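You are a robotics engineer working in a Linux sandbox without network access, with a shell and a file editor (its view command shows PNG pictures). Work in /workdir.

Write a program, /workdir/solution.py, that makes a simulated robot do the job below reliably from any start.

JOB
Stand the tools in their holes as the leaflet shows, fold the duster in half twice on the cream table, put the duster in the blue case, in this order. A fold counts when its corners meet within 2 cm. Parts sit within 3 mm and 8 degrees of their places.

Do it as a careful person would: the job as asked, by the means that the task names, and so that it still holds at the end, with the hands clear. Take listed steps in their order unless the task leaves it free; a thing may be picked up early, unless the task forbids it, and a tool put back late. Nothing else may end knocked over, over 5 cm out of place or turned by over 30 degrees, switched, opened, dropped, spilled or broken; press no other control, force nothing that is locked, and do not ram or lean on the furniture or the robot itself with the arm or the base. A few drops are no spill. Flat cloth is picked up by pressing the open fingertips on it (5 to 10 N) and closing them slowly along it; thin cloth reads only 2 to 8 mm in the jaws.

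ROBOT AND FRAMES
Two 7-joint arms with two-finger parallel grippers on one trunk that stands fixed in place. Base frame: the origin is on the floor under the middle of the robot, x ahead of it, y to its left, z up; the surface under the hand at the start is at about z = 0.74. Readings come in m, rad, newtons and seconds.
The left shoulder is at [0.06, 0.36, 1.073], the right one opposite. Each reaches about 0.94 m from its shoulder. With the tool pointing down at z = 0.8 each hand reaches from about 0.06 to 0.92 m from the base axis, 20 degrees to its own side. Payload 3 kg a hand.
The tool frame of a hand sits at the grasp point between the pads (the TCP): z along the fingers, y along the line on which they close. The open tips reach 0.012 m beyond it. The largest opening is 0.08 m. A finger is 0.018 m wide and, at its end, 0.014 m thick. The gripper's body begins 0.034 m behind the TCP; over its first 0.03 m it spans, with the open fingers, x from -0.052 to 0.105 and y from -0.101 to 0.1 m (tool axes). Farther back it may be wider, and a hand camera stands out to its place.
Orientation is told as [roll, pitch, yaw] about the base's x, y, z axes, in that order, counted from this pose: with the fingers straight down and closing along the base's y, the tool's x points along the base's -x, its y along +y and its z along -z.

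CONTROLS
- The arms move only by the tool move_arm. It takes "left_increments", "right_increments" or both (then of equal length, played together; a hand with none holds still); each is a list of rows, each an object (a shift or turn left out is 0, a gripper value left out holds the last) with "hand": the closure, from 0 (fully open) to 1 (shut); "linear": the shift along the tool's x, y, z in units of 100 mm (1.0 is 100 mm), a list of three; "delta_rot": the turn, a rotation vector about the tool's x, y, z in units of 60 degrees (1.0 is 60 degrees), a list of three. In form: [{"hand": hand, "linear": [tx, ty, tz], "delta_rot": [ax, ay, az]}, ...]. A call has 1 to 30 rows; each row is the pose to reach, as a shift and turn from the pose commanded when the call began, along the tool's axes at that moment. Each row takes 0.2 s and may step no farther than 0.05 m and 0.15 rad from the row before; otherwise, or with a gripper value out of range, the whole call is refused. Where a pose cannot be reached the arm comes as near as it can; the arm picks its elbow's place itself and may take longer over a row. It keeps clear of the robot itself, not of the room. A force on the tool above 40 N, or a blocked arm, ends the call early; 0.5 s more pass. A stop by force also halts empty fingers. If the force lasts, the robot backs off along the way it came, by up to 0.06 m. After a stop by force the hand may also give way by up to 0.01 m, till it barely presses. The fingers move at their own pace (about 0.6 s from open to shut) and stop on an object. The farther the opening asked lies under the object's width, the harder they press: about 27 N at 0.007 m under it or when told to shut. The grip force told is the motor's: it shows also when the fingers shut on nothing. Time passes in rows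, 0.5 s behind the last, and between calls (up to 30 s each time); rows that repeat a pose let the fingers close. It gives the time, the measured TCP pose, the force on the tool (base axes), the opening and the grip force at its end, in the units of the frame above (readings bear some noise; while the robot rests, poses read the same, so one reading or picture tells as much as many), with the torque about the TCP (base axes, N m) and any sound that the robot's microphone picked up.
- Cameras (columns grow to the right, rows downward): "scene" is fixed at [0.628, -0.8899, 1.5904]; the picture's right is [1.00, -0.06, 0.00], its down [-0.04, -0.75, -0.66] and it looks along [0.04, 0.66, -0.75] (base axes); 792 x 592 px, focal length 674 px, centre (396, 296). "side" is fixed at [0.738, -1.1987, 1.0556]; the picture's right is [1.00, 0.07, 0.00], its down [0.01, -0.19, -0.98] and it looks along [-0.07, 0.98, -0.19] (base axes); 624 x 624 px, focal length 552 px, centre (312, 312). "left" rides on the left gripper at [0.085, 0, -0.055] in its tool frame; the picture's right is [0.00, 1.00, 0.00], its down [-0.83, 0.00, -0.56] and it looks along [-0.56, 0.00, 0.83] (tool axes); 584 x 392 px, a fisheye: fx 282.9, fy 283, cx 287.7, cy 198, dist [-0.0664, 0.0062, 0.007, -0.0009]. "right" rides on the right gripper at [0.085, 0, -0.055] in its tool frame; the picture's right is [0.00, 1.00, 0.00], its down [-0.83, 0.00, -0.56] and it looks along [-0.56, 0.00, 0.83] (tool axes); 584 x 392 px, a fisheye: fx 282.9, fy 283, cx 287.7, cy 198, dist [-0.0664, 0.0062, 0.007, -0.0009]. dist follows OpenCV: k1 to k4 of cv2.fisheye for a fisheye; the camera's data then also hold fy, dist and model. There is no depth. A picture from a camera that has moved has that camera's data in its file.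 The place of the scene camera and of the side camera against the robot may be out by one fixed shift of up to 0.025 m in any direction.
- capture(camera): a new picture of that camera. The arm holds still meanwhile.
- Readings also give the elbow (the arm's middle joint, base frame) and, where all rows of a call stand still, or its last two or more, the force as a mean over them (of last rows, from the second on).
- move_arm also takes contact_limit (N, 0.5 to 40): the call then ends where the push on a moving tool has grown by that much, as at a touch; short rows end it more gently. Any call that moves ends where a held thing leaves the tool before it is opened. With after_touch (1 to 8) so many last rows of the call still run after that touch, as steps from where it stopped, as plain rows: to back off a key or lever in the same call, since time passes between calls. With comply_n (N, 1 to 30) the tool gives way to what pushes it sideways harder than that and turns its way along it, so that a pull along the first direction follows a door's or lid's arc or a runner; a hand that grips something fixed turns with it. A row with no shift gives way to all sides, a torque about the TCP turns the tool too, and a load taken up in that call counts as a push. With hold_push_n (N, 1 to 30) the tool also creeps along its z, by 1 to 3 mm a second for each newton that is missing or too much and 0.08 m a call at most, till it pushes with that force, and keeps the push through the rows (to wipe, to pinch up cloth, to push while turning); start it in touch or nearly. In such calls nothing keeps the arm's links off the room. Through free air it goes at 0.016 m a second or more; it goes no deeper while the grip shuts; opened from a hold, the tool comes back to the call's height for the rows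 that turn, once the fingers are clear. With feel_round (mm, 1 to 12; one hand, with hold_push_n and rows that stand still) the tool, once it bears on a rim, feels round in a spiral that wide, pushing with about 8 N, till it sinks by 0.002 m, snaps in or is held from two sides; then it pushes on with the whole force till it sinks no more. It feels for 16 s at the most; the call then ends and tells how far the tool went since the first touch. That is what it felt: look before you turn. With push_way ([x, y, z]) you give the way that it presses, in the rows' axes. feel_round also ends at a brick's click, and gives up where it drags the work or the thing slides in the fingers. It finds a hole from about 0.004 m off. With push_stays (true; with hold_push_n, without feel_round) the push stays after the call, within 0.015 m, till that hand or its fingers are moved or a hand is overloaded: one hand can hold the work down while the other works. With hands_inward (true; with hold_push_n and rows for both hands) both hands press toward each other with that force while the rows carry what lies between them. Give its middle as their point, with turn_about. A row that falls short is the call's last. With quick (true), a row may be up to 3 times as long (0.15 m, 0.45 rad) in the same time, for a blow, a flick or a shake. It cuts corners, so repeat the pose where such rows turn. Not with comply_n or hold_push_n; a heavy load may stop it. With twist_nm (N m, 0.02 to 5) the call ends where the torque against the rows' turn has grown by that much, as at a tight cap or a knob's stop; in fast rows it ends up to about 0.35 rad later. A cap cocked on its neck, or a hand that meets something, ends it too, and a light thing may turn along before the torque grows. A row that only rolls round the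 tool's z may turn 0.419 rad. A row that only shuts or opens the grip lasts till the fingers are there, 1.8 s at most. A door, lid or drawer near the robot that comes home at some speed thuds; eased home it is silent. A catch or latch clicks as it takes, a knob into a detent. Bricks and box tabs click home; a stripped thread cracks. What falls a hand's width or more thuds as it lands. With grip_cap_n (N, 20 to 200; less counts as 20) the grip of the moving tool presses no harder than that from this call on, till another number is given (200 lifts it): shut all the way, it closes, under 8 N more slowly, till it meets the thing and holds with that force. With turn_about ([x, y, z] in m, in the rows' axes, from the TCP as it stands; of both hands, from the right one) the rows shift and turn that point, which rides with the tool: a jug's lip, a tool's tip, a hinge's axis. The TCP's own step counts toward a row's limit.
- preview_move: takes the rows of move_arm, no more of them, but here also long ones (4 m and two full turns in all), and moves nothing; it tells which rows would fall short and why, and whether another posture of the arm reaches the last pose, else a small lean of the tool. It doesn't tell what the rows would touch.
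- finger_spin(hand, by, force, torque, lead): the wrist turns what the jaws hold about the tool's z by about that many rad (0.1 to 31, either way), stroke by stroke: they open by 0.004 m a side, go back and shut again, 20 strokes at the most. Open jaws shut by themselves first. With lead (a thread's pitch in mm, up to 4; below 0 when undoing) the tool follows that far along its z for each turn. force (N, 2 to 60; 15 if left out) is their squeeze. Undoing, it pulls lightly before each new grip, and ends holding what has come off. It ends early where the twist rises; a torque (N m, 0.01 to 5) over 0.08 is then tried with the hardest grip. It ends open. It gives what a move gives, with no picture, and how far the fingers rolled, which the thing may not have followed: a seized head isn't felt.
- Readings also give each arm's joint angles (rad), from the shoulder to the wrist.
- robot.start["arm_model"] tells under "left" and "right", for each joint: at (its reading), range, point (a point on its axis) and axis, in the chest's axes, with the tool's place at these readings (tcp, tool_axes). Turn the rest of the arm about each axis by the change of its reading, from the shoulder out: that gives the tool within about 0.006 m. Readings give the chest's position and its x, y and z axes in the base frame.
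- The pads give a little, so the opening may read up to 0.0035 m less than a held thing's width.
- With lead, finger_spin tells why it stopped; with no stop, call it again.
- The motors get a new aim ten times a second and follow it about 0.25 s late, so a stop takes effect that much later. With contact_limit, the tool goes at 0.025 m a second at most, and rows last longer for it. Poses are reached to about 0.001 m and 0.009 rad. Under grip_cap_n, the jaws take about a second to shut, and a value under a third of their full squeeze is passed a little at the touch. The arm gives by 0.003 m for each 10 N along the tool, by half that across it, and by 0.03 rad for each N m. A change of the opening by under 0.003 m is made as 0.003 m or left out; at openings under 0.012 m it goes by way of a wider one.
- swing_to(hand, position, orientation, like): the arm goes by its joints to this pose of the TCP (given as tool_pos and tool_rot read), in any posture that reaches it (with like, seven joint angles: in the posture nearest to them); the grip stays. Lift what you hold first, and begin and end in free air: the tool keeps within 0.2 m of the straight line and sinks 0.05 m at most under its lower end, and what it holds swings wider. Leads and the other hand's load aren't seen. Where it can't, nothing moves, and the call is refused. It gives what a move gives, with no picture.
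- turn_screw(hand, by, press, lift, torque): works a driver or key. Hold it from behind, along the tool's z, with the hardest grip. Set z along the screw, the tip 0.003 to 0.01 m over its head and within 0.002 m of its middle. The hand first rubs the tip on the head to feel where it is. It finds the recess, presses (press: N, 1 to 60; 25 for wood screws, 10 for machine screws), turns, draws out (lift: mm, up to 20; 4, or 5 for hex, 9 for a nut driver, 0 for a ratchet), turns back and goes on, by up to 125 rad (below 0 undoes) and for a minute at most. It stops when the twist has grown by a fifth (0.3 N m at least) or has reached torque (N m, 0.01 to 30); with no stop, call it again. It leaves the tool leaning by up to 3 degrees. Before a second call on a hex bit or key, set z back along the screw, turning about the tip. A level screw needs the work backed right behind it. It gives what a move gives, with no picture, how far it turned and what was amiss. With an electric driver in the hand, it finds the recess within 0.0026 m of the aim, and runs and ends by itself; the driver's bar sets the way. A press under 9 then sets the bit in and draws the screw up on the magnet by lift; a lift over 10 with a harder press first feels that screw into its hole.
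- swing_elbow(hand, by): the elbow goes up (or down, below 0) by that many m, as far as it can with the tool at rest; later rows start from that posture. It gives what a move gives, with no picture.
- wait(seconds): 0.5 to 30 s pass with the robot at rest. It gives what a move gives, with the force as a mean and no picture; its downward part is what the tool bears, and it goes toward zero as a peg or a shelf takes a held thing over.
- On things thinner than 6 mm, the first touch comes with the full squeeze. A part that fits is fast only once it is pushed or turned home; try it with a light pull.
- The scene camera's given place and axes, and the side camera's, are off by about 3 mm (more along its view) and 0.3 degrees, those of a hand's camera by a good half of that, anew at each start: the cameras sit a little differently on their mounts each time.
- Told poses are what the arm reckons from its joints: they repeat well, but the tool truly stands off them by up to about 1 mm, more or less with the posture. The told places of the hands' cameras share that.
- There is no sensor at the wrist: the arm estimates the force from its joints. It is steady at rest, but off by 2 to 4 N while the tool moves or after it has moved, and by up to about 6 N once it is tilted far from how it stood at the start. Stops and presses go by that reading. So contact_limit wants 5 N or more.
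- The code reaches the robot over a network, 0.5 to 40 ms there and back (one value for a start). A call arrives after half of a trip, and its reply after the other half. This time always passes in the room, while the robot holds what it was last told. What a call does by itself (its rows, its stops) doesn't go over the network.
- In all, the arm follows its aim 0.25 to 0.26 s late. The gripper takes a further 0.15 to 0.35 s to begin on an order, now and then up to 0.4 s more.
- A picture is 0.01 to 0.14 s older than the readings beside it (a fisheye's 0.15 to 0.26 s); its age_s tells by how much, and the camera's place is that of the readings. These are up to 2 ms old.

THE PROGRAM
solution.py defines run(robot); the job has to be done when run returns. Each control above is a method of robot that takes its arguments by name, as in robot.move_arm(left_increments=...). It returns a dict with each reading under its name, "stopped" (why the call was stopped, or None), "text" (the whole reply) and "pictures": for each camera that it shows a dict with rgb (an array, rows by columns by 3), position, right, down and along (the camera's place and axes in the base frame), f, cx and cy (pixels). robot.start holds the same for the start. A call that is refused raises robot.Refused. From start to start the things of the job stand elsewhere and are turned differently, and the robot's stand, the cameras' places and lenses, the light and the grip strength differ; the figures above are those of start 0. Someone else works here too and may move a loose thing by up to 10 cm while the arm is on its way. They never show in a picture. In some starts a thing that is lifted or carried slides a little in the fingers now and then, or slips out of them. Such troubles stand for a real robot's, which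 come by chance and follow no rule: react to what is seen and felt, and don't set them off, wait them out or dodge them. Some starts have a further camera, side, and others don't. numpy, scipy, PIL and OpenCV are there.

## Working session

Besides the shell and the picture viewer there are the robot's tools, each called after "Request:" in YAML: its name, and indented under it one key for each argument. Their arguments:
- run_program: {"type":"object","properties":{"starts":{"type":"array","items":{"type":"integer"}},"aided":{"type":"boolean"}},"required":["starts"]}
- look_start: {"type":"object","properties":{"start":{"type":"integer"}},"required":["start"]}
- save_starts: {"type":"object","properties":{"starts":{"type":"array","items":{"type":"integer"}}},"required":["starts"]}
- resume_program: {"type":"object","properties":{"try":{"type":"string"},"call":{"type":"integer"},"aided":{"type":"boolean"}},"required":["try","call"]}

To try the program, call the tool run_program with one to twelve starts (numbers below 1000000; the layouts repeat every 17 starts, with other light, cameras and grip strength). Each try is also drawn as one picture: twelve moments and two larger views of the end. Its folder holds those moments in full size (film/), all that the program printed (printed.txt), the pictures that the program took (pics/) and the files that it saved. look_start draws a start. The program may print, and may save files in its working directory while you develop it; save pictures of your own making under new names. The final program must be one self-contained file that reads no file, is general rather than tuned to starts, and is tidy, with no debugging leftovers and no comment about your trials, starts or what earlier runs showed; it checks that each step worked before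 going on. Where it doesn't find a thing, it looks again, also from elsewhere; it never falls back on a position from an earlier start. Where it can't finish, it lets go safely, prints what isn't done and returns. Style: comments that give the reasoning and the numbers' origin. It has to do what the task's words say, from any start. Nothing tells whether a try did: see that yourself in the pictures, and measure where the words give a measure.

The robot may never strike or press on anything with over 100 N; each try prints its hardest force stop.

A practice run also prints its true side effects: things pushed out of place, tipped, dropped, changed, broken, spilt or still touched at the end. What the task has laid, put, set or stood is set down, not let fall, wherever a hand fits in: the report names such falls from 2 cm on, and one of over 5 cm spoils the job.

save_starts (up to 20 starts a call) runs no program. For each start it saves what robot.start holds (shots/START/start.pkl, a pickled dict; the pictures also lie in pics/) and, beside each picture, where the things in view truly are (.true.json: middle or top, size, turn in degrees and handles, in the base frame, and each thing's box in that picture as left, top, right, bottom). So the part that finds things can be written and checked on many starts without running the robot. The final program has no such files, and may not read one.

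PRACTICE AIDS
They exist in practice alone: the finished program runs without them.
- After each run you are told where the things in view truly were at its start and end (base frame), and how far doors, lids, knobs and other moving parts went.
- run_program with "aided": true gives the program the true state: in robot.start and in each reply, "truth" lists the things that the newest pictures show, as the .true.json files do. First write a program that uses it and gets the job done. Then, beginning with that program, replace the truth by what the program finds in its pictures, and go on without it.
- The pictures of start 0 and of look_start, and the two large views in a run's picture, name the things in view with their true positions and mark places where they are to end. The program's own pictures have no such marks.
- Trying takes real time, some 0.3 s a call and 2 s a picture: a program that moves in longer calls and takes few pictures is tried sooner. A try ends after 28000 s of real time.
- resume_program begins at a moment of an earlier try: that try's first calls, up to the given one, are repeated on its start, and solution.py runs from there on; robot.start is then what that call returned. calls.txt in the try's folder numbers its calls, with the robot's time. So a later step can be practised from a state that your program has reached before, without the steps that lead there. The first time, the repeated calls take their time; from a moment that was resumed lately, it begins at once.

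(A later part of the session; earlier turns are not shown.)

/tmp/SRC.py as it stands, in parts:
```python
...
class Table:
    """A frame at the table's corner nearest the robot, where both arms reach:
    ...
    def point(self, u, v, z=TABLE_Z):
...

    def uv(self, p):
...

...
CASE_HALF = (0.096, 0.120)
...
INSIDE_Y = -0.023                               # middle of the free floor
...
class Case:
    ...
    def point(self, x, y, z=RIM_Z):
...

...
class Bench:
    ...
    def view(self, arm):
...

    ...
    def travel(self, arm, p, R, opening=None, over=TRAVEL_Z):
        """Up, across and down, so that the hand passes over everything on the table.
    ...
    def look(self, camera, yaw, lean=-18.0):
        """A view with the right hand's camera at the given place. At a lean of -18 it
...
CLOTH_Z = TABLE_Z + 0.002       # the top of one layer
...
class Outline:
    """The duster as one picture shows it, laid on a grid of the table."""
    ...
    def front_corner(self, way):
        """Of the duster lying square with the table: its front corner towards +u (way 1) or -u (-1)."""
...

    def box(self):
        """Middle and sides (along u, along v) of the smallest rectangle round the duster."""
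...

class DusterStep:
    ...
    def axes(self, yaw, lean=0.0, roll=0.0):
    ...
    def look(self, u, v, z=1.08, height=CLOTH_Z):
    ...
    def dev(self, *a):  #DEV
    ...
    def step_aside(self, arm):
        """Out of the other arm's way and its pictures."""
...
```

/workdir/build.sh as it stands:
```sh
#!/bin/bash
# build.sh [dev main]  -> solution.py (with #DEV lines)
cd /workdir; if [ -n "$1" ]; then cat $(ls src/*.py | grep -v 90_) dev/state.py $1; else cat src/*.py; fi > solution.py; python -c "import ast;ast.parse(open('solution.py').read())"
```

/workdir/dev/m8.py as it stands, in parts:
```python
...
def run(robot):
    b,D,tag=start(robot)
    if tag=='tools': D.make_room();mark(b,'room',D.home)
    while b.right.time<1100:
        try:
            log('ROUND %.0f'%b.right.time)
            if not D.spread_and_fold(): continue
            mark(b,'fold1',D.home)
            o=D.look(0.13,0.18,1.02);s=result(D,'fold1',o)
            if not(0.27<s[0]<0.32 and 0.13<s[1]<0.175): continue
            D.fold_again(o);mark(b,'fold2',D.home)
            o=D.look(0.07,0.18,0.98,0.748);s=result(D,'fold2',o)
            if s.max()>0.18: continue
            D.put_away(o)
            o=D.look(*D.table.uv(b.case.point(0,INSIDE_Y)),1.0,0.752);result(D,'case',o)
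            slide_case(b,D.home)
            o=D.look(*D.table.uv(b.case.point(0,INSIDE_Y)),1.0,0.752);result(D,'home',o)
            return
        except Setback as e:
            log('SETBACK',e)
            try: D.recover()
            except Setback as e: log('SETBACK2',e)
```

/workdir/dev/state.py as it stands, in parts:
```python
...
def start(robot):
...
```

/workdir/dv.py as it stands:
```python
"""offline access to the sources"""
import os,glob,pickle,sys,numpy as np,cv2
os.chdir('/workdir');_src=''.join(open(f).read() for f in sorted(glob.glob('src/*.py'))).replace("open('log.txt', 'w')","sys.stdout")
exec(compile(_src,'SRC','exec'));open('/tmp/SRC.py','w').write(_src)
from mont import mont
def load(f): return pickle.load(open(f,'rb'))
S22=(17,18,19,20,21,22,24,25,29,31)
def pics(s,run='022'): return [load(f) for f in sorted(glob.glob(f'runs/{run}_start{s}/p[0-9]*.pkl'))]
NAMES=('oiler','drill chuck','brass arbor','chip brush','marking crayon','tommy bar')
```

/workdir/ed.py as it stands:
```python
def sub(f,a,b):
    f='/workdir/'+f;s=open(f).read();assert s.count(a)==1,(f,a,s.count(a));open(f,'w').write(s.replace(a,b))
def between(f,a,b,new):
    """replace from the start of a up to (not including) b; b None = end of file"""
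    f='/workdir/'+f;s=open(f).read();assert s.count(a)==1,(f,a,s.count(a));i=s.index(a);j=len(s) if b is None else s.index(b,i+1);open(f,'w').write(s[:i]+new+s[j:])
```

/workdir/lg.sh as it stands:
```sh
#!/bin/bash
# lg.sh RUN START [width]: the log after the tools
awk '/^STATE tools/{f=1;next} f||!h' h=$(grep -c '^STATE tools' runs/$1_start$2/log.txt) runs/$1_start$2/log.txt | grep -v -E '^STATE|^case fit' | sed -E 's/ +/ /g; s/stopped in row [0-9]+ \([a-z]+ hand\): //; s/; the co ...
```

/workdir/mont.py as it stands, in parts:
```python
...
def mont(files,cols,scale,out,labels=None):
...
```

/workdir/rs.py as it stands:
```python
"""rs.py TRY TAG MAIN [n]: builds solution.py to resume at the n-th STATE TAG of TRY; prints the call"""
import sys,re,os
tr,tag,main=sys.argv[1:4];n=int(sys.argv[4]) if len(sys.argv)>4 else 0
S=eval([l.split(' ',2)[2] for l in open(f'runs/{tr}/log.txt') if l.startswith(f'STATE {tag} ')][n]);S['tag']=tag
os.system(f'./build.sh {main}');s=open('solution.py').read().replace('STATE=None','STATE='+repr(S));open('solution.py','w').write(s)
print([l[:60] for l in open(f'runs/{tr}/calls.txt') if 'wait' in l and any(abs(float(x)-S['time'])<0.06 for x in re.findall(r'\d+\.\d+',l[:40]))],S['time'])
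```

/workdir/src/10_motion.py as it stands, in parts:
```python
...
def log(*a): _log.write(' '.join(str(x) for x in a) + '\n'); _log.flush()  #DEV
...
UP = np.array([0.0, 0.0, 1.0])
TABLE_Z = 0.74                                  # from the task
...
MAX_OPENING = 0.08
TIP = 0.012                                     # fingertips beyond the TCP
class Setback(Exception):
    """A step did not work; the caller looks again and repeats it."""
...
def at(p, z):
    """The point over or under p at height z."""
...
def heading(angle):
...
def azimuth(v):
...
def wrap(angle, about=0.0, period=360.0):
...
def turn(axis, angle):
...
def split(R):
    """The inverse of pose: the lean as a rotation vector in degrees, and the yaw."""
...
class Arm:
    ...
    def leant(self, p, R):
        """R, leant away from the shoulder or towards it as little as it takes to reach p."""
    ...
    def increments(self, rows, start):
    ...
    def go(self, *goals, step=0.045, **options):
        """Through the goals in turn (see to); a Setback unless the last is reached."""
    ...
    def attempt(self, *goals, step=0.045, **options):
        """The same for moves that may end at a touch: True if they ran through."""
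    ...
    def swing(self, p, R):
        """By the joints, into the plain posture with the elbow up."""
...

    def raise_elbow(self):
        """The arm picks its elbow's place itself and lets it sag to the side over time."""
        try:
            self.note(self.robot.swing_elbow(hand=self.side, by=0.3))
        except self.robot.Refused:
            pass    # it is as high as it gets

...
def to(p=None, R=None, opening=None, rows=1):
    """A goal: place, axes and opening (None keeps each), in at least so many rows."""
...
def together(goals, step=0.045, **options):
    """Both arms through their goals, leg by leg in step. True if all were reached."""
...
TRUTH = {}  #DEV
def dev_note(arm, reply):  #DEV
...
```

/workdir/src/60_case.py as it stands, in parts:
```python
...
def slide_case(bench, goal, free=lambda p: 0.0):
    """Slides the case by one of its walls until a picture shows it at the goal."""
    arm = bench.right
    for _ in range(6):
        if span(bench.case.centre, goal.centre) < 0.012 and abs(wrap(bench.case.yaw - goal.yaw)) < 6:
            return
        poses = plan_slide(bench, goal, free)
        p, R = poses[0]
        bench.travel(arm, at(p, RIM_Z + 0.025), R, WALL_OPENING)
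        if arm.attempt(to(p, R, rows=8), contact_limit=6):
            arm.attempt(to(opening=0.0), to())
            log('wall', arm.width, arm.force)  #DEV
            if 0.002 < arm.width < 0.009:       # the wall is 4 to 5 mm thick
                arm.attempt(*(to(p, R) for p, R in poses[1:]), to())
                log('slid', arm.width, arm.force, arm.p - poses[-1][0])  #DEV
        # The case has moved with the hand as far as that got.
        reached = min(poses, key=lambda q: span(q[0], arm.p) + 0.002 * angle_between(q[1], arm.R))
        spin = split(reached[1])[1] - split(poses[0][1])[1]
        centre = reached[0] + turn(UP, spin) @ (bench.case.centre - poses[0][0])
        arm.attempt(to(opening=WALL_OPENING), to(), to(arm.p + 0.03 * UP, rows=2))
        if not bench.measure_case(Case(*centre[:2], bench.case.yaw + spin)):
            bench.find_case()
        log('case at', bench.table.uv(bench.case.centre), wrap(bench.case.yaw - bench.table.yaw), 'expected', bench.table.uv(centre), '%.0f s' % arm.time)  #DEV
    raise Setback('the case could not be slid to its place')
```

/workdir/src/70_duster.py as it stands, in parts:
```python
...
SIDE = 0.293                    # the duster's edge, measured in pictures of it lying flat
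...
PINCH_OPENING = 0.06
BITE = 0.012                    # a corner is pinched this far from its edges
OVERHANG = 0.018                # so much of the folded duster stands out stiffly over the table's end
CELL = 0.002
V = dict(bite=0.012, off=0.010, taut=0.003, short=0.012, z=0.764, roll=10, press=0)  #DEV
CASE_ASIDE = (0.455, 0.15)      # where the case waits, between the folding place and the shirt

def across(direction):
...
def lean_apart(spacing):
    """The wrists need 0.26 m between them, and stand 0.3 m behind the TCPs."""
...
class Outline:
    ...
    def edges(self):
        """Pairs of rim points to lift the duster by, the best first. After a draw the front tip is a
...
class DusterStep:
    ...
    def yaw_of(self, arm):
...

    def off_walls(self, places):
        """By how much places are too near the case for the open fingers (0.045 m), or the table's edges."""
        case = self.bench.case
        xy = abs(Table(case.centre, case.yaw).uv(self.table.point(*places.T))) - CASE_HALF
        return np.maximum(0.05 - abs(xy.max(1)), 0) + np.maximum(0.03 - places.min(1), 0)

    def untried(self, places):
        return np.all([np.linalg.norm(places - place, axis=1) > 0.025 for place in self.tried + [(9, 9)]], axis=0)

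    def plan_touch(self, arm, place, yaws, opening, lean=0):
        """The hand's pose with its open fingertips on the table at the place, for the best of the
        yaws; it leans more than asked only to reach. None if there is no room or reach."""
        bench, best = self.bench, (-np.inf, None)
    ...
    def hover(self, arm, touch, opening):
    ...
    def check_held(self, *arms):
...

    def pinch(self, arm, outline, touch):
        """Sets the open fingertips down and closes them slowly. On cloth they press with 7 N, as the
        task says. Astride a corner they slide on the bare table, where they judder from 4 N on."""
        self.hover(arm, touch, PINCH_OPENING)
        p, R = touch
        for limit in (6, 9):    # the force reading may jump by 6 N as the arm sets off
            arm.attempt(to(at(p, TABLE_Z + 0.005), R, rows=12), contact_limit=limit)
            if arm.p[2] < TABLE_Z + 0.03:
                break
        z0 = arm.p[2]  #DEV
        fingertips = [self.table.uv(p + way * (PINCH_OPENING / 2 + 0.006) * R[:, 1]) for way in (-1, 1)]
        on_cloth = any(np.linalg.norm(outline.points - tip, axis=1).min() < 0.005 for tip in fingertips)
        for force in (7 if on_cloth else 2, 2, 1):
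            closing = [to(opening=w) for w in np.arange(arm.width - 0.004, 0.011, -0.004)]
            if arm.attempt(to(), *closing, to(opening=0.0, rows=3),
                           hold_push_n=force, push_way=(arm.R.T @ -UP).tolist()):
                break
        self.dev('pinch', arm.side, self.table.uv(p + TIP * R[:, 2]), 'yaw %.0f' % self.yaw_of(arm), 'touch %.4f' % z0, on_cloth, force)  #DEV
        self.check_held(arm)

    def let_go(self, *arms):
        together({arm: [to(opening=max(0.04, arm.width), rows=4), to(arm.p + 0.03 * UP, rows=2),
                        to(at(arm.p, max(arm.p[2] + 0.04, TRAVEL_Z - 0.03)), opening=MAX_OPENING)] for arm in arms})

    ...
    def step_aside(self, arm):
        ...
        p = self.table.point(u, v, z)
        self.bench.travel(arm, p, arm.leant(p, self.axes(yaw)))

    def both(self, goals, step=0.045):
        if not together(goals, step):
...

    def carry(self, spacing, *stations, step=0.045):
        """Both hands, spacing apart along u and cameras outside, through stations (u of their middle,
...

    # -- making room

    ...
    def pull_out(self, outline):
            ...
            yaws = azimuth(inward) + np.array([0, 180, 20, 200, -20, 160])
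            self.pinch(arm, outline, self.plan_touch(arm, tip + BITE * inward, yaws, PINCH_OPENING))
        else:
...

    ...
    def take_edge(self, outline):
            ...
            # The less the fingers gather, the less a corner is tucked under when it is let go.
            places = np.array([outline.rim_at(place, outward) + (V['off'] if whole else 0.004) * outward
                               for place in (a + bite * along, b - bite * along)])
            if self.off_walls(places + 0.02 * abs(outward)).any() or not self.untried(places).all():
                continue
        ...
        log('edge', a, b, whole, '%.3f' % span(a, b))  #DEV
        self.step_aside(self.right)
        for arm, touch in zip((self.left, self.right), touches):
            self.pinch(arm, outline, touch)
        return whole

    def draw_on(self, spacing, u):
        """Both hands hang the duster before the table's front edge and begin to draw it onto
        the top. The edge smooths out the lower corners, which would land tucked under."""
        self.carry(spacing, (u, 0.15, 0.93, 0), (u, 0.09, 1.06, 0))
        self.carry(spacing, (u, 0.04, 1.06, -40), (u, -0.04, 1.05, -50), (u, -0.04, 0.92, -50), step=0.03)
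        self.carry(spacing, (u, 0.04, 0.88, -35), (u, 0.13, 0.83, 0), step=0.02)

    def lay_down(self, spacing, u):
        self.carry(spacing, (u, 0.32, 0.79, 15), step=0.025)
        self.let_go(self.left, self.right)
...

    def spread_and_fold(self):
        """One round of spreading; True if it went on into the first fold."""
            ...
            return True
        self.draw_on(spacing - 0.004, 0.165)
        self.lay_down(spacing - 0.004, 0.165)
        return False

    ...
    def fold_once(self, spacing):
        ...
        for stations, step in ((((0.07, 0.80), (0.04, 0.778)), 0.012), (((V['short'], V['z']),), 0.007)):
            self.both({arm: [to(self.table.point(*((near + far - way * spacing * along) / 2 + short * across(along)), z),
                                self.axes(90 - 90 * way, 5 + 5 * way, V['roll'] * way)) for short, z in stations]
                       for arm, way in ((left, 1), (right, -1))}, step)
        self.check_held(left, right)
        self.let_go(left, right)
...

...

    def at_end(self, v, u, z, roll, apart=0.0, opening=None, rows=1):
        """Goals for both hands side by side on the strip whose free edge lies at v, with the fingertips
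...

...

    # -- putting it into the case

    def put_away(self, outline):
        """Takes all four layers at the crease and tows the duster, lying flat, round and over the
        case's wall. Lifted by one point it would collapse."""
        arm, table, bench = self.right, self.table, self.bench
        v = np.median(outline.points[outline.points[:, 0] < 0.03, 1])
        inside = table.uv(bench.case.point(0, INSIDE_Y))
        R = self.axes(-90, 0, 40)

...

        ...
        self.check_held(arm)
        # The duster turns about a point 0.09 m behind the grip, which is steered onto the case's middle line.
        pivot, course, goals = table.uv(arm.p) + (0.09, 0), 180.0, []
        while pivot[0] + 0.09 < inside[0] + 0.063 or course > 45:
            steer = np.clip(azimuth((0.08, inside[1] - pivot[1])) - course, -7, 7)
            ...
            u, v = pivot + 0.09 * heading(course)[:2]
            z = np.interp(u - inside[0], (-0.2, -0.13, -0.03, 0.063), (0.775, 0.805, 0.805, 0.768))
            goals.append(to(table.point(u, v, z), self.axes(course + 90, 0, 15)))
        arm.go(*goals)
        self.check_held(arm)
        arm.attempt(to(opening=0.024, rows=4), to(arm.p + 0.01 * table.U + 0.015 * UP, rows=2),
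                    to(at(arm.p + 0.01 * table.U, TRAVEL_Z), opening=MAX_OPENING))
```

```bash
cd /workdir; cat > pz.py <<'E'
"""pz.py RUN n...: raw hand pictures -> v/a.png"""
from dv import *
run=sys.argv[1];ims=[load(f'runs/{run}/p{int(n):03d}.pkl')[0]['rgb'][...,::-1].copy() for n in sys.argv[2:]]
mont(ims,3,0.85,'v/b.png',sys.argv[2:])
E
python pz.py 040_start91 3 5 6; python cz.py 040_start91 037_start91 1::0.17 6::0.1 7::0.12; python - <<'E'
import cv2,numpy as np
a,b=cv2.imread('/workdir/v/a.png'),cv2.imread('/workdir/v/b.png');w=max(a.shape[1],b.shape[1])
cv2.imwrite('/workdir/v/a.png',np.vstack([np.pad(x,((0,0),(0,w-x.shape[1]),(0,0))) for x in(b,a)])[:,:1490])
E
```

```text
(no output)
```

View /workdir/v/a.png

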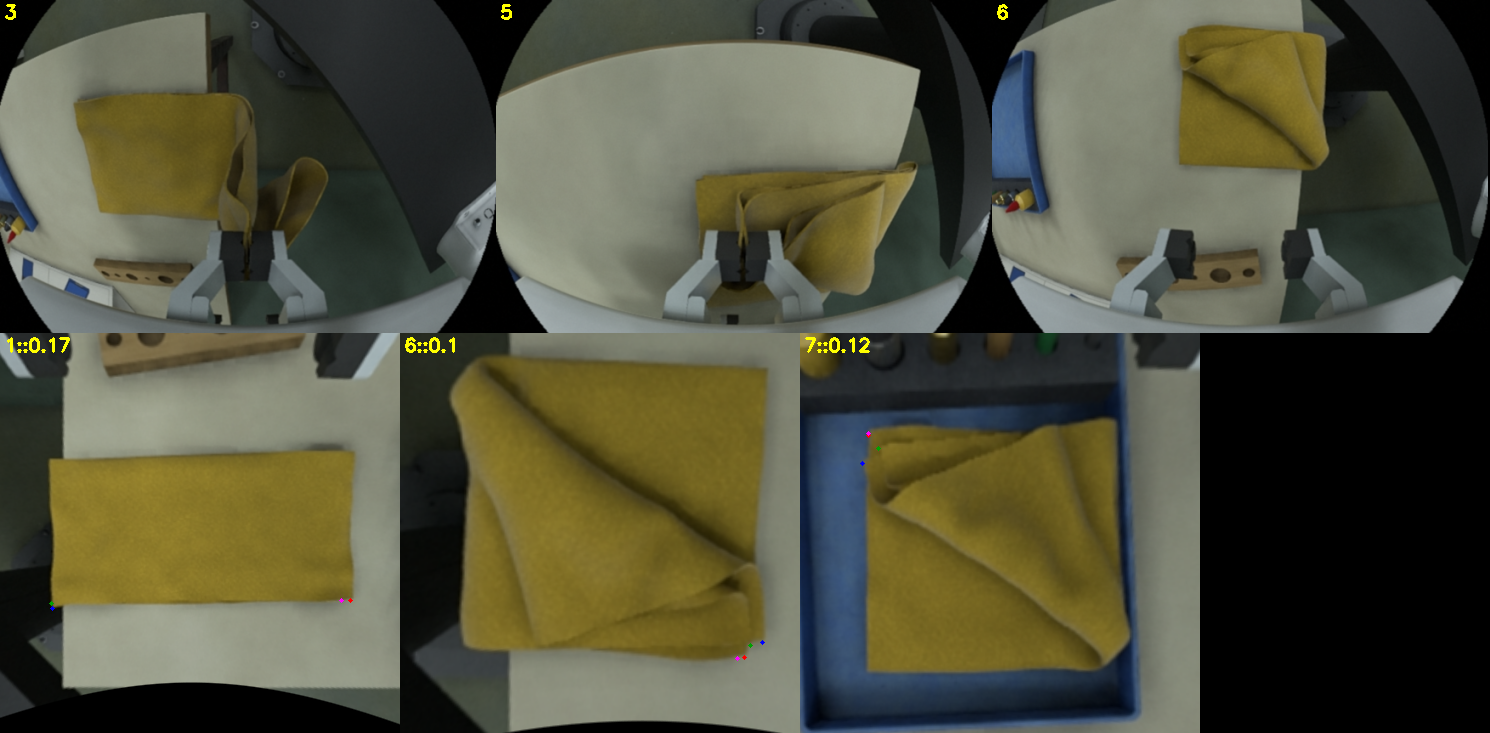

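```bash
cd /workdir; cat > dev/m10.py <<'E'
MODE='S'
def corners(D):
    C=np.array(TRUTH['duster']['own_corners']);return np.c_[D.table.uv(C),C[:,2]-TABLE_Z]
def result(D,tag,o):
    C=corners(D);m,s=o.box();d=np.linalg.norm(C[:,None]-C,axis=2)*1000
    log('RESULT',tag,'p%d'%dev_note.n,'t %.0f'%D.right.time,np.round(C*1000).astype(int).tolist(),'box',np.round(m*1000),np.round(s*1000),'fill %.2f'%(o.area/s.prod()),'d',np.sort(d[np.triu_indices(4,1)]).round().tolist())
def run(robot):
    b,D,tag=start(robot);L,R,tb=D.left,D.right,D.table
    for a in (L,R):
        D.step_aside(a);a.swing(a.p,a.R)
    o=D.look(0.13,0.18,1.02);u0,v=o.front_corner(-1);g=0.066
    def tip(u,v,z,roll,opening=None,rows=1,lean=0,way=1):
        A=D.axes(90*way,lean,roll*way);return to(tb.point(u,v,z)-TIP*A[:,2],A,opening,rows)
    w=v+g
    p,A,_,_=tip(-0.008,w,0.86,-35);b.travel(R,p,A,0.08)
    R.go(tip(-0.008,w,0.77,-35));R.go(tip(-0.004,w,0.746,-35,rows=4),tip(0.003,w,0.746,-35,rows=2),tip(0.003,w,0.746,-35,0.0,5));log('w',R.width)
    R.go(tip(-0.01,w,0.775,-20),tip(-0.135,w,0.80,0),step=0.015);b.view(R)
    R.go(tip(-0.04,w,0.81,10),step=0.015);end,side=Outline(b.view(R),tb,CLOTH_Z+0.002).front_corner(1);D.dev('far',end,side)
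    end+=u0-0.006;w=side+g
    R.go(tip(end-0.04,w,0.805,30),tip(end+0.008,w,0.79,30),step=0.012);b.view(R)
    R.go(tip(end,w,0.766,22,rows=6));b.view(R)
    R.go(tip(end,w,0.766,22,0.03,5),tip(end+0.012,w,0.785,15,rows=3),tip(end+0.012,w,0.87,0,0.08),step=0.025)
    o=D.look(0.07,0.18,0.98,0.748);result(D,'fold2',o)
    b.travel(R,*tip(0,0.13,0.87,-20,lean=8)[:2],0.02);b.travel(L,*tip(0,0.3,0.87,-8,lean=22,way=-1)[:2],0.02)
    for name,u,z,rr,rl in (('grasp',0.003,0.746,-35,-8),('grasp25',0.003,0.746,-35,-25),('land',0.11,0.762,8,8),('pull',-0.14,0.82,-10,-8)):
      for lean in (0,6,12,18):
        out=[]
        for s in (0.105,0.115,0.125,0.135):
            inc={}
            for a,goal in ((R,tip(u,0.125,z,rr,lean=lean)),(L,tip(u,0.125+s,z,rl,lean=22,way=-1))):
                inc[a.side+'_increments']=a.increments([(goal[0]+0.04*UP,goal[1],None),(goal[0],goal[1],None)],(a.p,a.R))
            t=robot.preview_move(**inc)['text'];out.append('ok' if 'would fall short' not in t else t.split('hand would')[0][-6:]+t.split('(row')[1][4:44])
        log(name,lean,out)
E
python rs.py 037_start91 fold1 dev/m10.py
```

```text
['355 801.9 s wait\n'] 801.9
```

Request:
resume_program:
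  try: "037_start91"
  call: 355
  aided: true

```text
start 91: the program ran to its end; ended at 851 s after 92 calls; force stops 0; side effects: none; picture: runs/041_start91/film.png
truly, at the start (base frame, m): blue case middle [0.444, -0.255, 0.753], turned 57.0 degrees; oiler middle [0.454, -0.042, 0.778], turned -15.0 degrees; drill chuck middle [0.633, -0.075, 0.766], turned 101.0 degrees; brass arbor middle [0.527, -0.13, 0.767], turned 3.0 degrees; chip brush middle [0.477, 0.003, 0.787], turned -45.0 degrees; marking crayon middle [0.571, -0.091, 0.781], turned -45.0 degrees; tommy bar middle [0.525, -0.046, 0.778], turned -45.0 degrees; duster middle [0.665, -0.304, 0.76], its own corners [[0.668, -0.208, 0.745], [0.714, -0.284, 0.741], [0.705, -0.365, 0.768], [0.573, -0.279, 0.745]], 21% lying open; cream table top [0.887, -0.435, 0.74], turned -45.0 degrees; blue case inside top [0.463, -0.267, 0.744], turned 57.0 degrees; tool block middle [0.535, -0.055, 0.749], turned -45.0 degrees; leaflet middle [0.9, -0.15, 0.873], turned -47.0 degrees
truly, at the end (base frame, m): blue case middle [0.624, -0.412, 0.753], turned -43.0 degrees; oiler middle [0.633, -0.293, 0.784], turned 84.0 degrees; drill chuck middle [0.66, -0.318, 0.772], turned 161.0 degrees; brass arbor middle [0.684, -0.341, 0.773], turned 53.0 degrees; chip brush middle [0.706, -0.362, 0.787], turned -17.0 degrees; marking crayon middle [0.725, -0.38, 0.781], turned 15.0 degrees; tommy bar middle [0.744, -0.398, 0.778], turned 16.0 degrees; duster middle [0.359, -0.145, 0.745], its own corners [[0.35, -0.235, 0.744], [0.373, -0.25, 0.741], [0.368, -0.242, 0.745], [0.351, -0.235, 0.741]], 26% lying open; cream table top [0.887, -0.435, 0.74], turned -45.0 degrees; blue case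 inside top [0.608, -0.429, 0.744], turned -43.0 degrees; tool block middle [0.538, -0.051, 0.749], turned -36.0 degrees
```

```bash
cd /workdir; ./lg.sh 041 91 260; sed -i "s#v/b.png#v/a.png#" pz.py; python pz.py 041_start91 2 3 4 5 6
```

```text
[808] swing left [0.3706 0.2155 1.1001] [ 0.44 -0.677 -0.002 2.623 -0.003 1.194 -0.869] None
[812] swing right [ 0.5265 -0.5759 0.9995] [ 0.056 -0.014 -0.49 2.279 0. 0.874 -1.573] None
[816 p1] look area 0.52 [[284, 92, 11], [-4, 84, 11], [-8, 87, 4], [281, 90, 1]] w 0.0799 0.0797 elb 1.37 1.39
w 0.0024
[830 p3] far 0.1410000000000002 0.08900000000000016 [[133, 88, 10], [-15, 92, 68], [-45, 89, 71], [135, 87, 1]] w 0.0799 0.0024 elb 1.37 1.37
[843 p6] look area 0.26 [[134, 86, 4], [161, 92, 1], [152, 94, 5], [135, 87, 1]] w 0.0799 0.0799 elb 1.37 1.38
RESULT fold2 p6 t 843 [[134, 86, 4], [161, 92, 1], [152, 94, 5], [135, 87, 1]] box [ 82. 161.] [156. 155.] fill 0.93 d [3.0, 10.0, 19.0, 19.0, 27.0, 28.0]
grasp 0 ['ok', 'ok', 'ok', 'ok']
grasp 6 ['ok', 'ok', 'ok', 'ok']
grasp 12 ['ok', 'ok', 'ok', 'ok']
grasp 18 ['ok', 'ok', 'ok', 'ok']
grasp25 0 ['ok', 'ok', 'ok', 'ok']
grasp25 6 ['ok', 'ok', 'ok', 'ok']
grasp25 12 ['ok', 'ok', 'ok', 'ok']
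grasp25 18 ['ok', 'ok', 'ok', 'ok']
land 0 ['ok', 'ok', 'ok', 'ok']
land 6 ['ok', 'ok', 'ok', 'ok']
land 12 ['ok', 'ok', 'ok', 'ok']
land 18 ['right joint 3 at its end (1 is at the shoulder', 'right joint 3 at its end (1 is at the shoulder', 'right joint 3 at its end (1 is at the shoulder', 'right joint 3 at its end (1 is at the shoulder']
pull 0 ['ok', 'ok', 'ok', 'ok']
pull 6 ['ok', 'ok', 'ok', 'ok']
pull 12 ['ok', 'ok', 'ok', 'ok']
pull 18 ['ok', 'ok', 'ok', 'ok']
```

View /workdir/v/a.png

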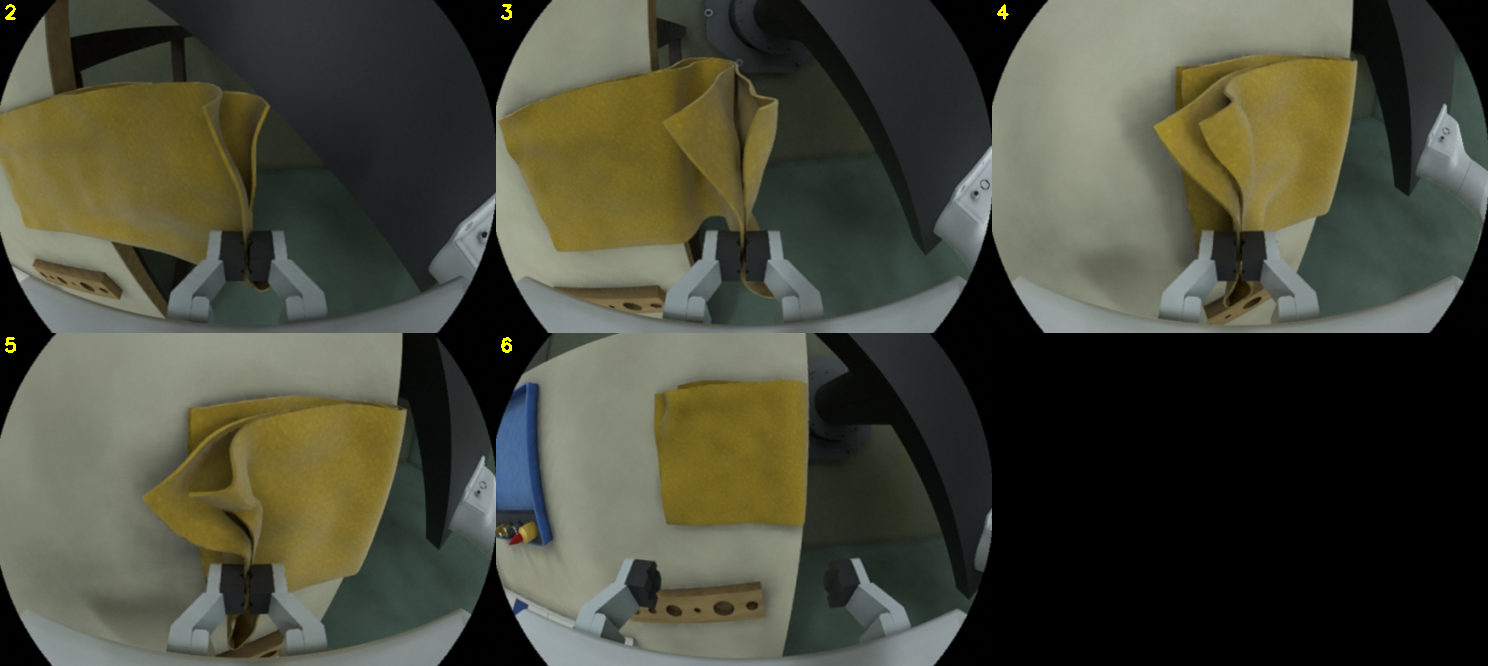

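```bash
cd /workdir; cp src/70_duster.py dev/old70b.py; cat > /tmp/a.py <<'E'
from ed import *
f='src/70_duster.py'
between(f,"V = dict(","CASE_ASIDE","V = dict(off=0.002, taut=0.003, short=0.012, z=0.764, roll=10, g=0.058, land=0.022, over=0.004, roll2=30, pull_roll=15, zpull=0.80)  #DEV\n")
between(f,"    def off_walls(self","    def untried",'''    def off_walls(self, places):
        """By how much places are too near the case for the open fingers (0.045 m), or the table's edges."""
        case = self.bench.case
        xy = abs(Table(case.centre, case.yaw).uv(self.table.point(*places.T))) - CASE_HALF
        return np.maximum(0.05 - abs(xy.max(1)), 0) + np.maximum(0.03 - places.min(1), 0)

    def bare(self, places):
        """Whether fingertips may be set down there: on the table, and clear of the block and the case."""
        u, v = np.transpose(places)
        return (u > 0.003) & (v > 0.003) & (v < 0.285) & (u < self.table.uv(self.bench.case.centre)[0] - CASE_HALF[0] - 0.015)

''')
between(f,"    def pinch(self","    def let_go",'''    def pinch(self, arm, outline, touch, inward):
        """Sets the open fingertips down and closes them slowly. On cloth they press with 7 N, as the
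        task says. Astride a corner they slide on the bare table, where they judder from 4 N on.
        If the cloth was only pushed along, they try again a little farther in."""
        self.hover(arm, touch, PINCH_OPENING)
        p, R = touch
        for _ in range(3):
            for limit in (6, 9):    # the force reading may jump by 6 N as the arm sets off
                arm.attempt(to(at(p, TABLE_Z + 0.005), R, rows=12), contact_limit=limit)
                if arm.p[2] < TABLE_Z + 0.03:
                    break
            z0 = arm.p[2]  #DEV
            fingertips = [self.table.uv(p + way * (PINCH_OPENING / 2 + 0.006) * R[:, 1]) for way in (-1, 1)]
            on_cloth = any(np.linalg.norm(outline.points - tip, axis=1).min() < 0.005 for tip in fingertips)
            for force in (7 if on_cloth else 2, 2, 1):
                closing = [to(opening=w) for w in np.arange(arm.width - 0.004, 0.011, -0.004)]
                if arm.attempt(to(), *closing, to(opening=0.0, rows=3),
                               hold_push_n=force, push_way=(arm.R.T @ -UP).tolist()):
                    break
            self.dev('pinch', arm.side, self.table.uv(p + TIP * R[:, 2]), 'yaw %.0f' % self.yaw_of(arm), 'touch %.4f' % z0, on_cloth, force)  #DEV
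            if arm.width > 0.0013:
                break
            p = p + 0.005 * heading(self.table.yaw + azimuth(inward))
            arm.go(to(arm.p + 0.003 * UP, opening=0.015, rows=3), to(arm.p + 0.025 * UP, rows=2),
                   to(at(p, arm.p[2] + 0.025), R, PINCH_OPENING, rows=3))
        self.check_held(arm)

''')
sub(f,"        self.bench.travel(arm, p, arm.leant(p, self.axes(yaw)))\n","        self.bench.travel(arm, p, arm.leant(p, self.axes(yaw)))\n        arm.unwind()\n")
between(f,"    def both(self","    # -- making room",'''    def carry(self, spacing, *stations, step=0.045, must_arrive=True):
        """Both hands, spacing apart along u and cameras outside, through stations (u of their middle,
        v, z, roll). Before the table only the left one rolls: its palm would meet the right shoulder."""
        goals, lean = {self.left: [], self.right: []}, max(lean_apart(spacing), 5)
        for u, v, z, roll in stations:
            goals[self.left].append(to(self.table.point(u - spacing / 2, v, z), self.axes(0, lean + 5, roll)))
            goals[self.right].append(to(self.table.point(u + spacing / 2, v, z), self.axes(180, lean - 5, -max(roll, 0))))
        arrived = together(goals, step)
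        log('Q', stations[-1], self.left.joints.round(1), self.right.joints.round(1), 'w %.4f %.4f' % (self.left.width, self.right.width))  #DEV
        self.check_held(self.left, self.right)
        if must_arrive and not arrived:
            raise Setback('the hands did not get where they should')

''')
sub(f,"self.plan_touch(arm, tip + BITE * inward, yaws, PINCH_OPENING))","self.plan_touch(arm, tip + BITE * inward, yaws, PINCH_OPENING), inward)")
sub(f,"(V['off'] if whole else 0.004)","(V['off'] if whole else -0.004)")
sub(f,"            if self.off_walls(places + 0.02 * abs(outward)).any() or not self.untried(places).all():",
"            fingertips = np.vstack([places + reach * outward for reach in (-0.04, 0.025)])\n            if not (self.bare(fingertips).all() and self.untried(places).all()):")
sub(f,'''        self.step_aside(self.right)
        for arm, touch in zip((self.left, self.right), touches):
            self.pinch(arm, outline, touch)
''','''        self.step_aside(self.right)
        for arm, place, touch in zip((self.left, self.right), places, touches):
            try:
                self.pinch(arm, outline, touch, -outward)
            except Setback:
                self.tried.append(place)
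                raise
''')
sub(f,'''        self.carry(spacing, (u, 0.04, 1.06, -40), (u, -0.04, 1.05, -50), (u, -0.04, 0.92, -50), step=0.03)
''','''        # Where the robot stands close to the table, its own shoulder may cut this part short.
        self.carry(spacing, (u, 0.04, 1.06, -40), (u, -0.04, 1.05, -50), (u, -0.04, 0.92, -50), step=0.03,
                   must_arrive=False)
''')
sub(f,'''        self.draw_on(spacing - 0.004, 0.165)
        self.lay_down(spacing - 0.004, 0.165)''','''        self.draw_on(spacing - 0.004, 0.175)
        self.lay_down(spacing - 0.004, 0.175)''')
sub(f,"self.carry(spacing, (u, 0.32, 0.79, 15), step=0.025)","self.carry(spacing, (u, 0.325, 0.79, 15), step=0.025)")
sub(f,'''            self.both({arm: [to(self.table.point(*((near + far - way * spacing * along) / 2 + short * across(along)), z),
                                self.axes(90 - 90 * way, 5 + 5 * way, V['roll'] * way)) for short, z in stations]
                       for arm, way in ((left, 1), (right, -1))}, step)
''','''            together({arm: [to(self.table.point(*((near + far - way * spacing * along) / 2 + short * across(along)), z),
                               self.axes(90 - 90 * way, 5 + 5 * way, V['roll'] * way)) for short, z in stations]
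                      for arm, way in ((left, 1), (right, -1))}, step)
''')
between(f,"    def at_end(self","    # -- putting it into the case",'''    def tips_at(self, u, v, z, roll, opening=None, rows=1):
        """A goal for the right hand's fingertips; they close in the plane of the second fold."""
        R = self.axes(90, 0, roll)
        return to(self.table.point(u, v, z) - TIP * R[:, 2], R, opening, rows)

    def scoop(self, v):
        """Takes all layers where they stand out over the table's end, one finger coming from below.
        A pinch from above would get only the upper one."""
        arm = self.right
        self.bench.travel(arm, *self.tips_at(-0.008, v, 0.79, -35, MAX_OPENING)[:3])
        arm.go(self.tips_at(-0.008, v, 0.77, -35), self.tips_at(-0.004, v, 0.746, -35, rows=4),
               self.tips_at(0.003, v, 0.746, -35, rows=2), self.tips_at(0.003, v, 0.746, -35, 0.0, rows=5))
        self.dev('scoop', v)  #DEV
        self.check_held(arm)

    def fold_again(self, outline):
        """Lays the end that stands out on the far one. The new crease is to stand out in its turn,
        so the strip is first pulled that far. The hand stays low and rolls forward early,
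        so that the corners beside it droop the way they are to lie."""
        arm = self.right
        u, v = outline.front_corner(-1)
        grip = V['g']
        self.scoop(v + grip)
        arm.go(self.tips_at(-0.01, v + grip, 0.775, -20), step=0.015)
        pull = -0.15
        for _ in range(3):
            arm.go(self.tips_at(pull, v + grip, V['zpull'], V['pull_roll']), self.tips_at(-0.04, v + grip, 0.81, max(V['pull_roll'], 10)), step=0.015)
            end, side = Outline(self.bench.view(arm), self.table, CLOTH_Z + 0.005).front_corner(1)
            self.dev('far end', end, side, pull, u)  #DEV
            too_far = end - (SIDE / 2 - OVERHANG - 0.003)
            if too_far < 0.006:
                break
            pull -= too_far
        end, side = end + u - V['land'], side + grip
        arm.go(self.tips_at(end - 0.04, side, 0.805, V['roll2']), self.tips_at(end + V['over'], side, 0.79, V['roll2']),
               self.tips_at(end, side, 0.766, 22, rows=6), step=0.012)
        self.check_held(arm)
        arm.go(self.tips_at(end, side, 0.766, 22, 0.03, rows=5), self.tips_at(end + 0.012, side, 0.785, 15, rows=3),
               self.tips_at(end + 0.012, side, 0.87, 0, MAX_OPENING), step=0.025)

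''')
f='src/10_motion.py'
sub(f,"    def raise_elbow(self):",'''    def unwind(self):
        """The arm picks its posture row by row, and over many moves it may wind itself up."""
        if abs(self.joints[2]) > 0.7 or abs(self.joints[4]) > 0.7:
            self.swing(self.p, self.R)

    def raise_elbow(self):''')
f='src/60_case.py'
sub(f,'''                arm.attempt(*(to(p, R) for p, R in poses[1:]), to())
''','''                wall = arm.width
                arm.attempt(*(to(p, R) for p, R in poses[1:]), to())
                # The case lags in a turn and pries the fingers (0.018 m wide) apart, which tells by how much.
                lag = np.degrees(np.arcsin(np.clip((arm.width - wall) / 0.018, 0, 0.4)))
                turned = wrap(split(poses[-1][1])[1] - split(poses[max(-len(poses), -12)][1])[1])
                if lag > 4 and abs(turned) > 4:
                    arm.attempt(to(R=turn(UP, np.sign(turned) * lag) @ arm.R, rows=4), to())
                log('lag', lag, turned)  #DEV
''')
sub('dev/m8.py',"            if not D.spread_and_fold(): continue","            if not D.spread_and_fold(): continue")
sub('dev/m8.py',"            log('SETBACK',e)\n","            log('SETBACK',e)\n            if 'not found' in str(e): return\n")
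E
python - < /tmp/a.py; cat > dev/m10.py <<'E'
def corners(D):
    C=np.array(TRUTH['duster']['own_corners']);return np.c_[D.table.uv(C),C[:,2]-TABLE_Z]
def result(D,tag,o):
    C=corners(D);m,s=o.box();d=np.linalg.norm(C[:,None]-C,axis=2)*1000
    log('RESULT',tag,'p%d'%dev_note.n,'t %.0f'%D.right.time,np.round(C*1000).astype(int).tolist(),'box',np.round(m*1000),np.round(s*1000),'fill %.2f'%(o.area/s.prod()),'d',np.sort(d[np.triu_indices(4,1)]).round().tolist())
def run(robot):
    b,D,tag=start(robot);L,R,tb=D.left,D.right,D.table
    for a in (L,R): D.step_aside(a)
    o=D.look(0.13,0.18,1.02);D.fold_again(o)
    o=D.look(0.07,0.18,0.98,0.748);result(D,'fold2',o)
    D.put_away(o)
    o=D.look(*D.table.uv(b.case.point(0,INSIDE_Y)),1.0,0.752);result(D,'case',o)
E
python rs.py 037_start91 fold1 dev/m10.py; grep -n 'CASE_HALF =\|INSIDE_Y =\|RIM_Z =' src/*
```

```text
['355 801.9 s wait\n'] 801.9
src/30_things.py:9:CASE_HALF = (0.096, 0.120)
src/30_things.py:12:INSIDE_Y = -0.023                               # middle of the free floor
```

Request:
resume_program:
  try: "037_start91"
  call: 355
  aided: true

```text
start 91: the program ran to its end; ended at 874 s after 28 calls; force stops 0; side effects: none; picture: runs/042_start91/film.png
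truly, at the start (base frame, m): blue case middle [0.444, -0.255, 0.753], turned 57.0 degrees; oiler middle [0.454, -0.042, 0.778], turned -15.0 degrees; drill chuck middle [0.633, -0.075, 0.766], turned 101.0 degrees; brass arbor middle [0.527, -0.13, 0.767], turned 3.0 degrees; chip brush middle [0.477, 0.003, 0.787], turned -45.0 degrees; marking crayon middle [0.571, -0.091, 0.781], turned -45.0 degrees; tommy bar middle [0.525, -0.046, 0.778], turned -45.0 degrees; duster middle [0.665, -0.304, 0.76], its own corners [[0.668, -0.208, 0.745], [0.714, -0.284, 0.741], [0.705, -0.365, 0.768], [0.573, -0.279, 0.745]], 21% lying open; cream table top [0.887, -0.435, 0.74], turned -45.0 degrees; blue case inside top [0.463, -0.267, 0.744], turned 57.0 degrees; tool block middle [0.535, -0.055, 0.749], turned -45.0 degrees; leaflet middle [0.9, -0.15, 0.873], turned -47.0 degrees
truly, at the end (base frame, m): blue case middle [0.631, -0.422, 0.753], turned -41.0 degrees; oiler middle [0.635, -0.302, 0.784], turned 87.0 degrees; drill chuck middle [0.663, -0.326, 0.772], turned 163.0 degrees; brass arbor middle [0.688, -0.348, 0.773], turned 55.0 degrees; chip brush middle [0.712, -0.368, 0.787], turned -14.0 degrees; marking crayon middle [0.731, -0.386, 0.781], turned 17.0 degrees; tommy bar middle [0.751, -0.403, 0.778], turned 19.0 degrees; duster middle [0.641, -0.459, 0.753], its own corners [[0.644, -0.367, 0.746], [0.654, -0.373, 0.748], [0.653, -0.373, 0.755], [0.598, -0.351, 0.745]], 26% lying open; cream table top [0.887, -0.435, 0.74], turned -45.0 degrees; blue case inside top [0.616, -0.439, 0.744], turned -41.0 degrees; blue work t-shirt middle [0.898, -0.534, 0.784], its own corners (two of the hem, then the upper outer ends) [[0.838, -0.605, 0.743],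 [0.893, -0.514, 0.742], [0.928, -0.678, 0.752], [0.808, -0.54, 0.741]], the middle of its top edge [0.997, -0.479, 0.745], 12% lying open; leaflet middle [0.9, -0.15, 0.873], turned -47.0 degrees; tool block middle [0.538, -0.051, 0.749], turned -36.0 degrees
```

```bash
cd /workdir; ./lg.sh 042 91 260; python pz.py 042_start91 $(ls runs/042_start91 | grep -o -E '^p[0-9]+' | tr -d p | tail -3)
```

```text
[808] swing left [0.3704 0.2156 1.0996] [ 0.436 -0.674 0.002 2.621 -0.002 1.196 -0.873] None
[814 p1] look area 0.52 [[284, 92, 11], [-4, 84, 11], [-8, 87, 4], [281, 90, 1]] w 0.0799 0.0797 elb 1.37 1.39
[821 p1] scoop 0.14100000000000015 [[284, 92, 11], [-4, 84, 11], [-8, 87, 4], [281, 90, 1]] w 0.0799 0.0026 elb 1.37 1.34
[827 p2] far end 0.12100000000000023 0.08500000000000016 -0.15 -0.012999999999999921 [[116, 84, 11], [-12, 94, 62], [-53, 88, 73], [116, 83, 1]] w 0.0799 0.0024 elb 1.37 1.36
[837 p3] look area 0.23 [[116, 83, 4], [109, 85, 8], [105, 89, 15], [116, 83, 1]] w 0.0799 0.0799 elb 1.37 1.38
RESULT fold2 p3 t 837 [[116, 83, 4], [109, 85, 8], [105, 89, 15], [116, 83, 1]] box [ 52. 157.] [138. 148.] fill 0.97 d [3.0, 9.0, 9.0, 11.0, 17.0, 19.0]
[848 p3] crease [[116, 83, 4], [109, 85, 8], [105, 89, 15], [116, 83, 1]] w 0.0799 0.0055 elb 1.37 1.30
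[874 p4] look area 0.26 [[435, 201, 6], [447, 204, 8], [446, 203, 15], [392, 180, 5]] w 0.0799 0.0799 elb 1.37 1.33
RESULT case p4 t 874 [[435, 201, 6], [447, 204, 8], [446, 203, 15], [392, 180, 5]] box [484. 132.] [166. 160.] fill 0.85 d [7.0, 12.0, 14.0, 49.0, 60.0, 60.0]
```

View /workdir/v/a.png

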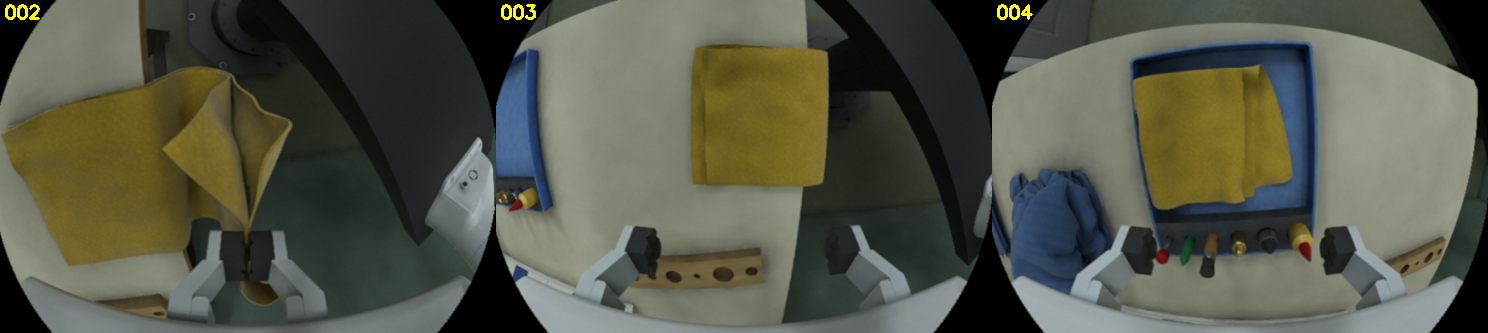

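```bash
cd /workdir; cat > /tmp/a.py <<'E'
from ed import *
f='src/70_duster.py'
sub(f,"land=0.022","land=0.014")
between(f,"        arm, table, bench = self.right, self.table, self.bench\n        v = np.median","        # The duster turns about",'''        arm, table, bench = self.right, self.table, self.bench
        inside = table.uv(bench.case.point(0, INSIDE_Y))
        self.scoop(np.median(outline.points[outline.points[:, 0] < 0.03, 1]), -90)
''')
sub(f,'''    def tips_at(self, u, v, z, roll, opening=None, rows=1):
        """A goal for the right hand's fingertips; they close in the plane of the second fold."""
        R = self.axes(90, 0, roll)
''','''    def tips_at(self, u, v, z, roll, opening=None, rows=1, yaw=90):
        """A goal for the right hand's fingertips; they close in the plane of the second fold."""
        R = self.axes(yaw, 0, roll * np.sign(yaw))
''')
between(f,"    def scoop(self","        self.dev('scoop'",'''    def scoop(self, v, yaw=90):
        """Takes all layers where they stand out over the table's end, one finger coming from below.
        A pinch from above would get only the upper one."""
        arm = self.right
        self.bench.travel(arm, *self.tips_at(-0.008, v, 0.79, -35, MAX_OPENING, yaw=yaw)[:3])
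        arm.go(*(self.tips_at(u, v, z, -35, opening, rows, yaw) for u, z, opening, rows in (
            (-0.008, 0.77, None, 1), (-0.004, 0.746, None, 4), (0.003, 0.746, None, 2), (0.003, 0.746, 0.0, 5))))
''')
sub(f,"        arm.go(*goals)\n        self.check_held(arm)\n        arm.attempt(to(opening=0.024","""        for part in np.array_split(np.arange(len(goals)), 7):  #DEV
            bench.view(arm); self.dev('tow', table.uv(arm.p + TIP * arm.R[:, 2]), self.yaw_of(arm))  #DEV
            arm.go(*(goals[k] for k in part))  #DEV
        bench.view(arm); self.dev('tow', table.uv(arm.p + TIP * arm.R[:, 2]), self.yaw_of(arm))  #DEV
        self.check_held(arm)
        arm.attempt(to(opening=0.024""")
sub(f,"inside[0] + 0.063 or","inside[0] + 0.045 or")
sub(f,"(-0.2, -0.13, -0.03, 0.063)","(-0.2, -0.13, -0.03, 0.045)")
E
python - < /tmp/a.py; python rs.py 037_start91 fold1 dev/m10.py
```

```text
['355 801.9 s wait\n'] 801.9
```

Request:
resume_program:
  try: "037_start91"
  call: 355
  aided: true

```text
start 91: the program ran to its end; ended at 888 s after 47 calls; force stops 0; side effects: none; picture: runs/043_start91/film.png
truly, at the start (base frame, m): blue case middle [0.444, -0.255, 0.753], turned 57.0 degrees; oiler middle [0.454, -0.042, 0.778], turned -15.0 degrees; drill chuck middle [0.633, -0.075, 0.766], turned 101.0 degrees; brass arbor middle [0.527, -0.13, 0.767], turned 3.0 degrees; chip brush middle [0.477, 0.003, 0.787], turned -45.0 degrees; marking crayon middle [0.571, -0.091, 0.781], turned -45.0 degrees; tommy bar middle [0.525, -0.046, 0.778], turned -45.0 degrees; duster middle [0.665, -0.304, 0.76], its own corners [[0.668, -0.208, 0.745], [0.714, -0.284, 0.741], [0.705, -0.365, 0.768], [0.573, -0.279, 0.745]], 21% lying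 open; cream table top [0.887, -0.435, 0.74], turned -45.0 degrees; blue case inside top [0.463, -0.267, 0.744], turned 57.0 degrees; tool block middle [0.535, -0.055, 0.749], turned -45.0 degrees; leaflet middle [0.9, -0.15, 0.873], turned -47.0 degrees
truly, at the end (base frame, m): blue case middle [0.624, -0.412, 0.753], turned -43.0 degrees; oiler middle [0.633, -0.293, 0.784], turned 84.0 degrees; drill chuck middle [0.66, -0.318, 0.772], turned 161.0 degrees; brass arbor middle [0.684, -0.341, 0.773], turned 53.0 degrees; chip brush middle [0.706, -0.362, 0.787], turned -17.0 degrees; marking crayon middle [0.725, -0.38, 0.781], turned 15.0 degrees; tommy bar middle [0.744, -0.398, 0.778], turned 16.0 degrees; duster middle [0.619, -0.433, 0.75], its own corners [[0.626, -0.337, 0.747], [0.624, -0.336, 0.748], [0.629, -0.34, 0.754], [0.619, -0.333, 0.745]], 23% lying open; cream table top [0.887, -0.435, 0.74], turned -45.0 degrees; blue case inside top [0.608, -0.429, 0.744], turned -43.0 degrees; blue work t-shirt middle [0.898, -0.534, 0.784], its own corners (two of the hem, then the upper outer ends) [[0.838, -0.605, 0.743], [0.893, -0.514, 0.742], [0.928, -0.678, 0.752], [0.808, -0.54, 0.741]], the middle of its top edge [0.997, -0.479, 0.745], 12% lying open; leaflet middle [0.9, -0.15, 0.873], turned -47.0 degrees; tool block middle [0.538, -0.051, 0.749], turned -36.0 degrees
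```

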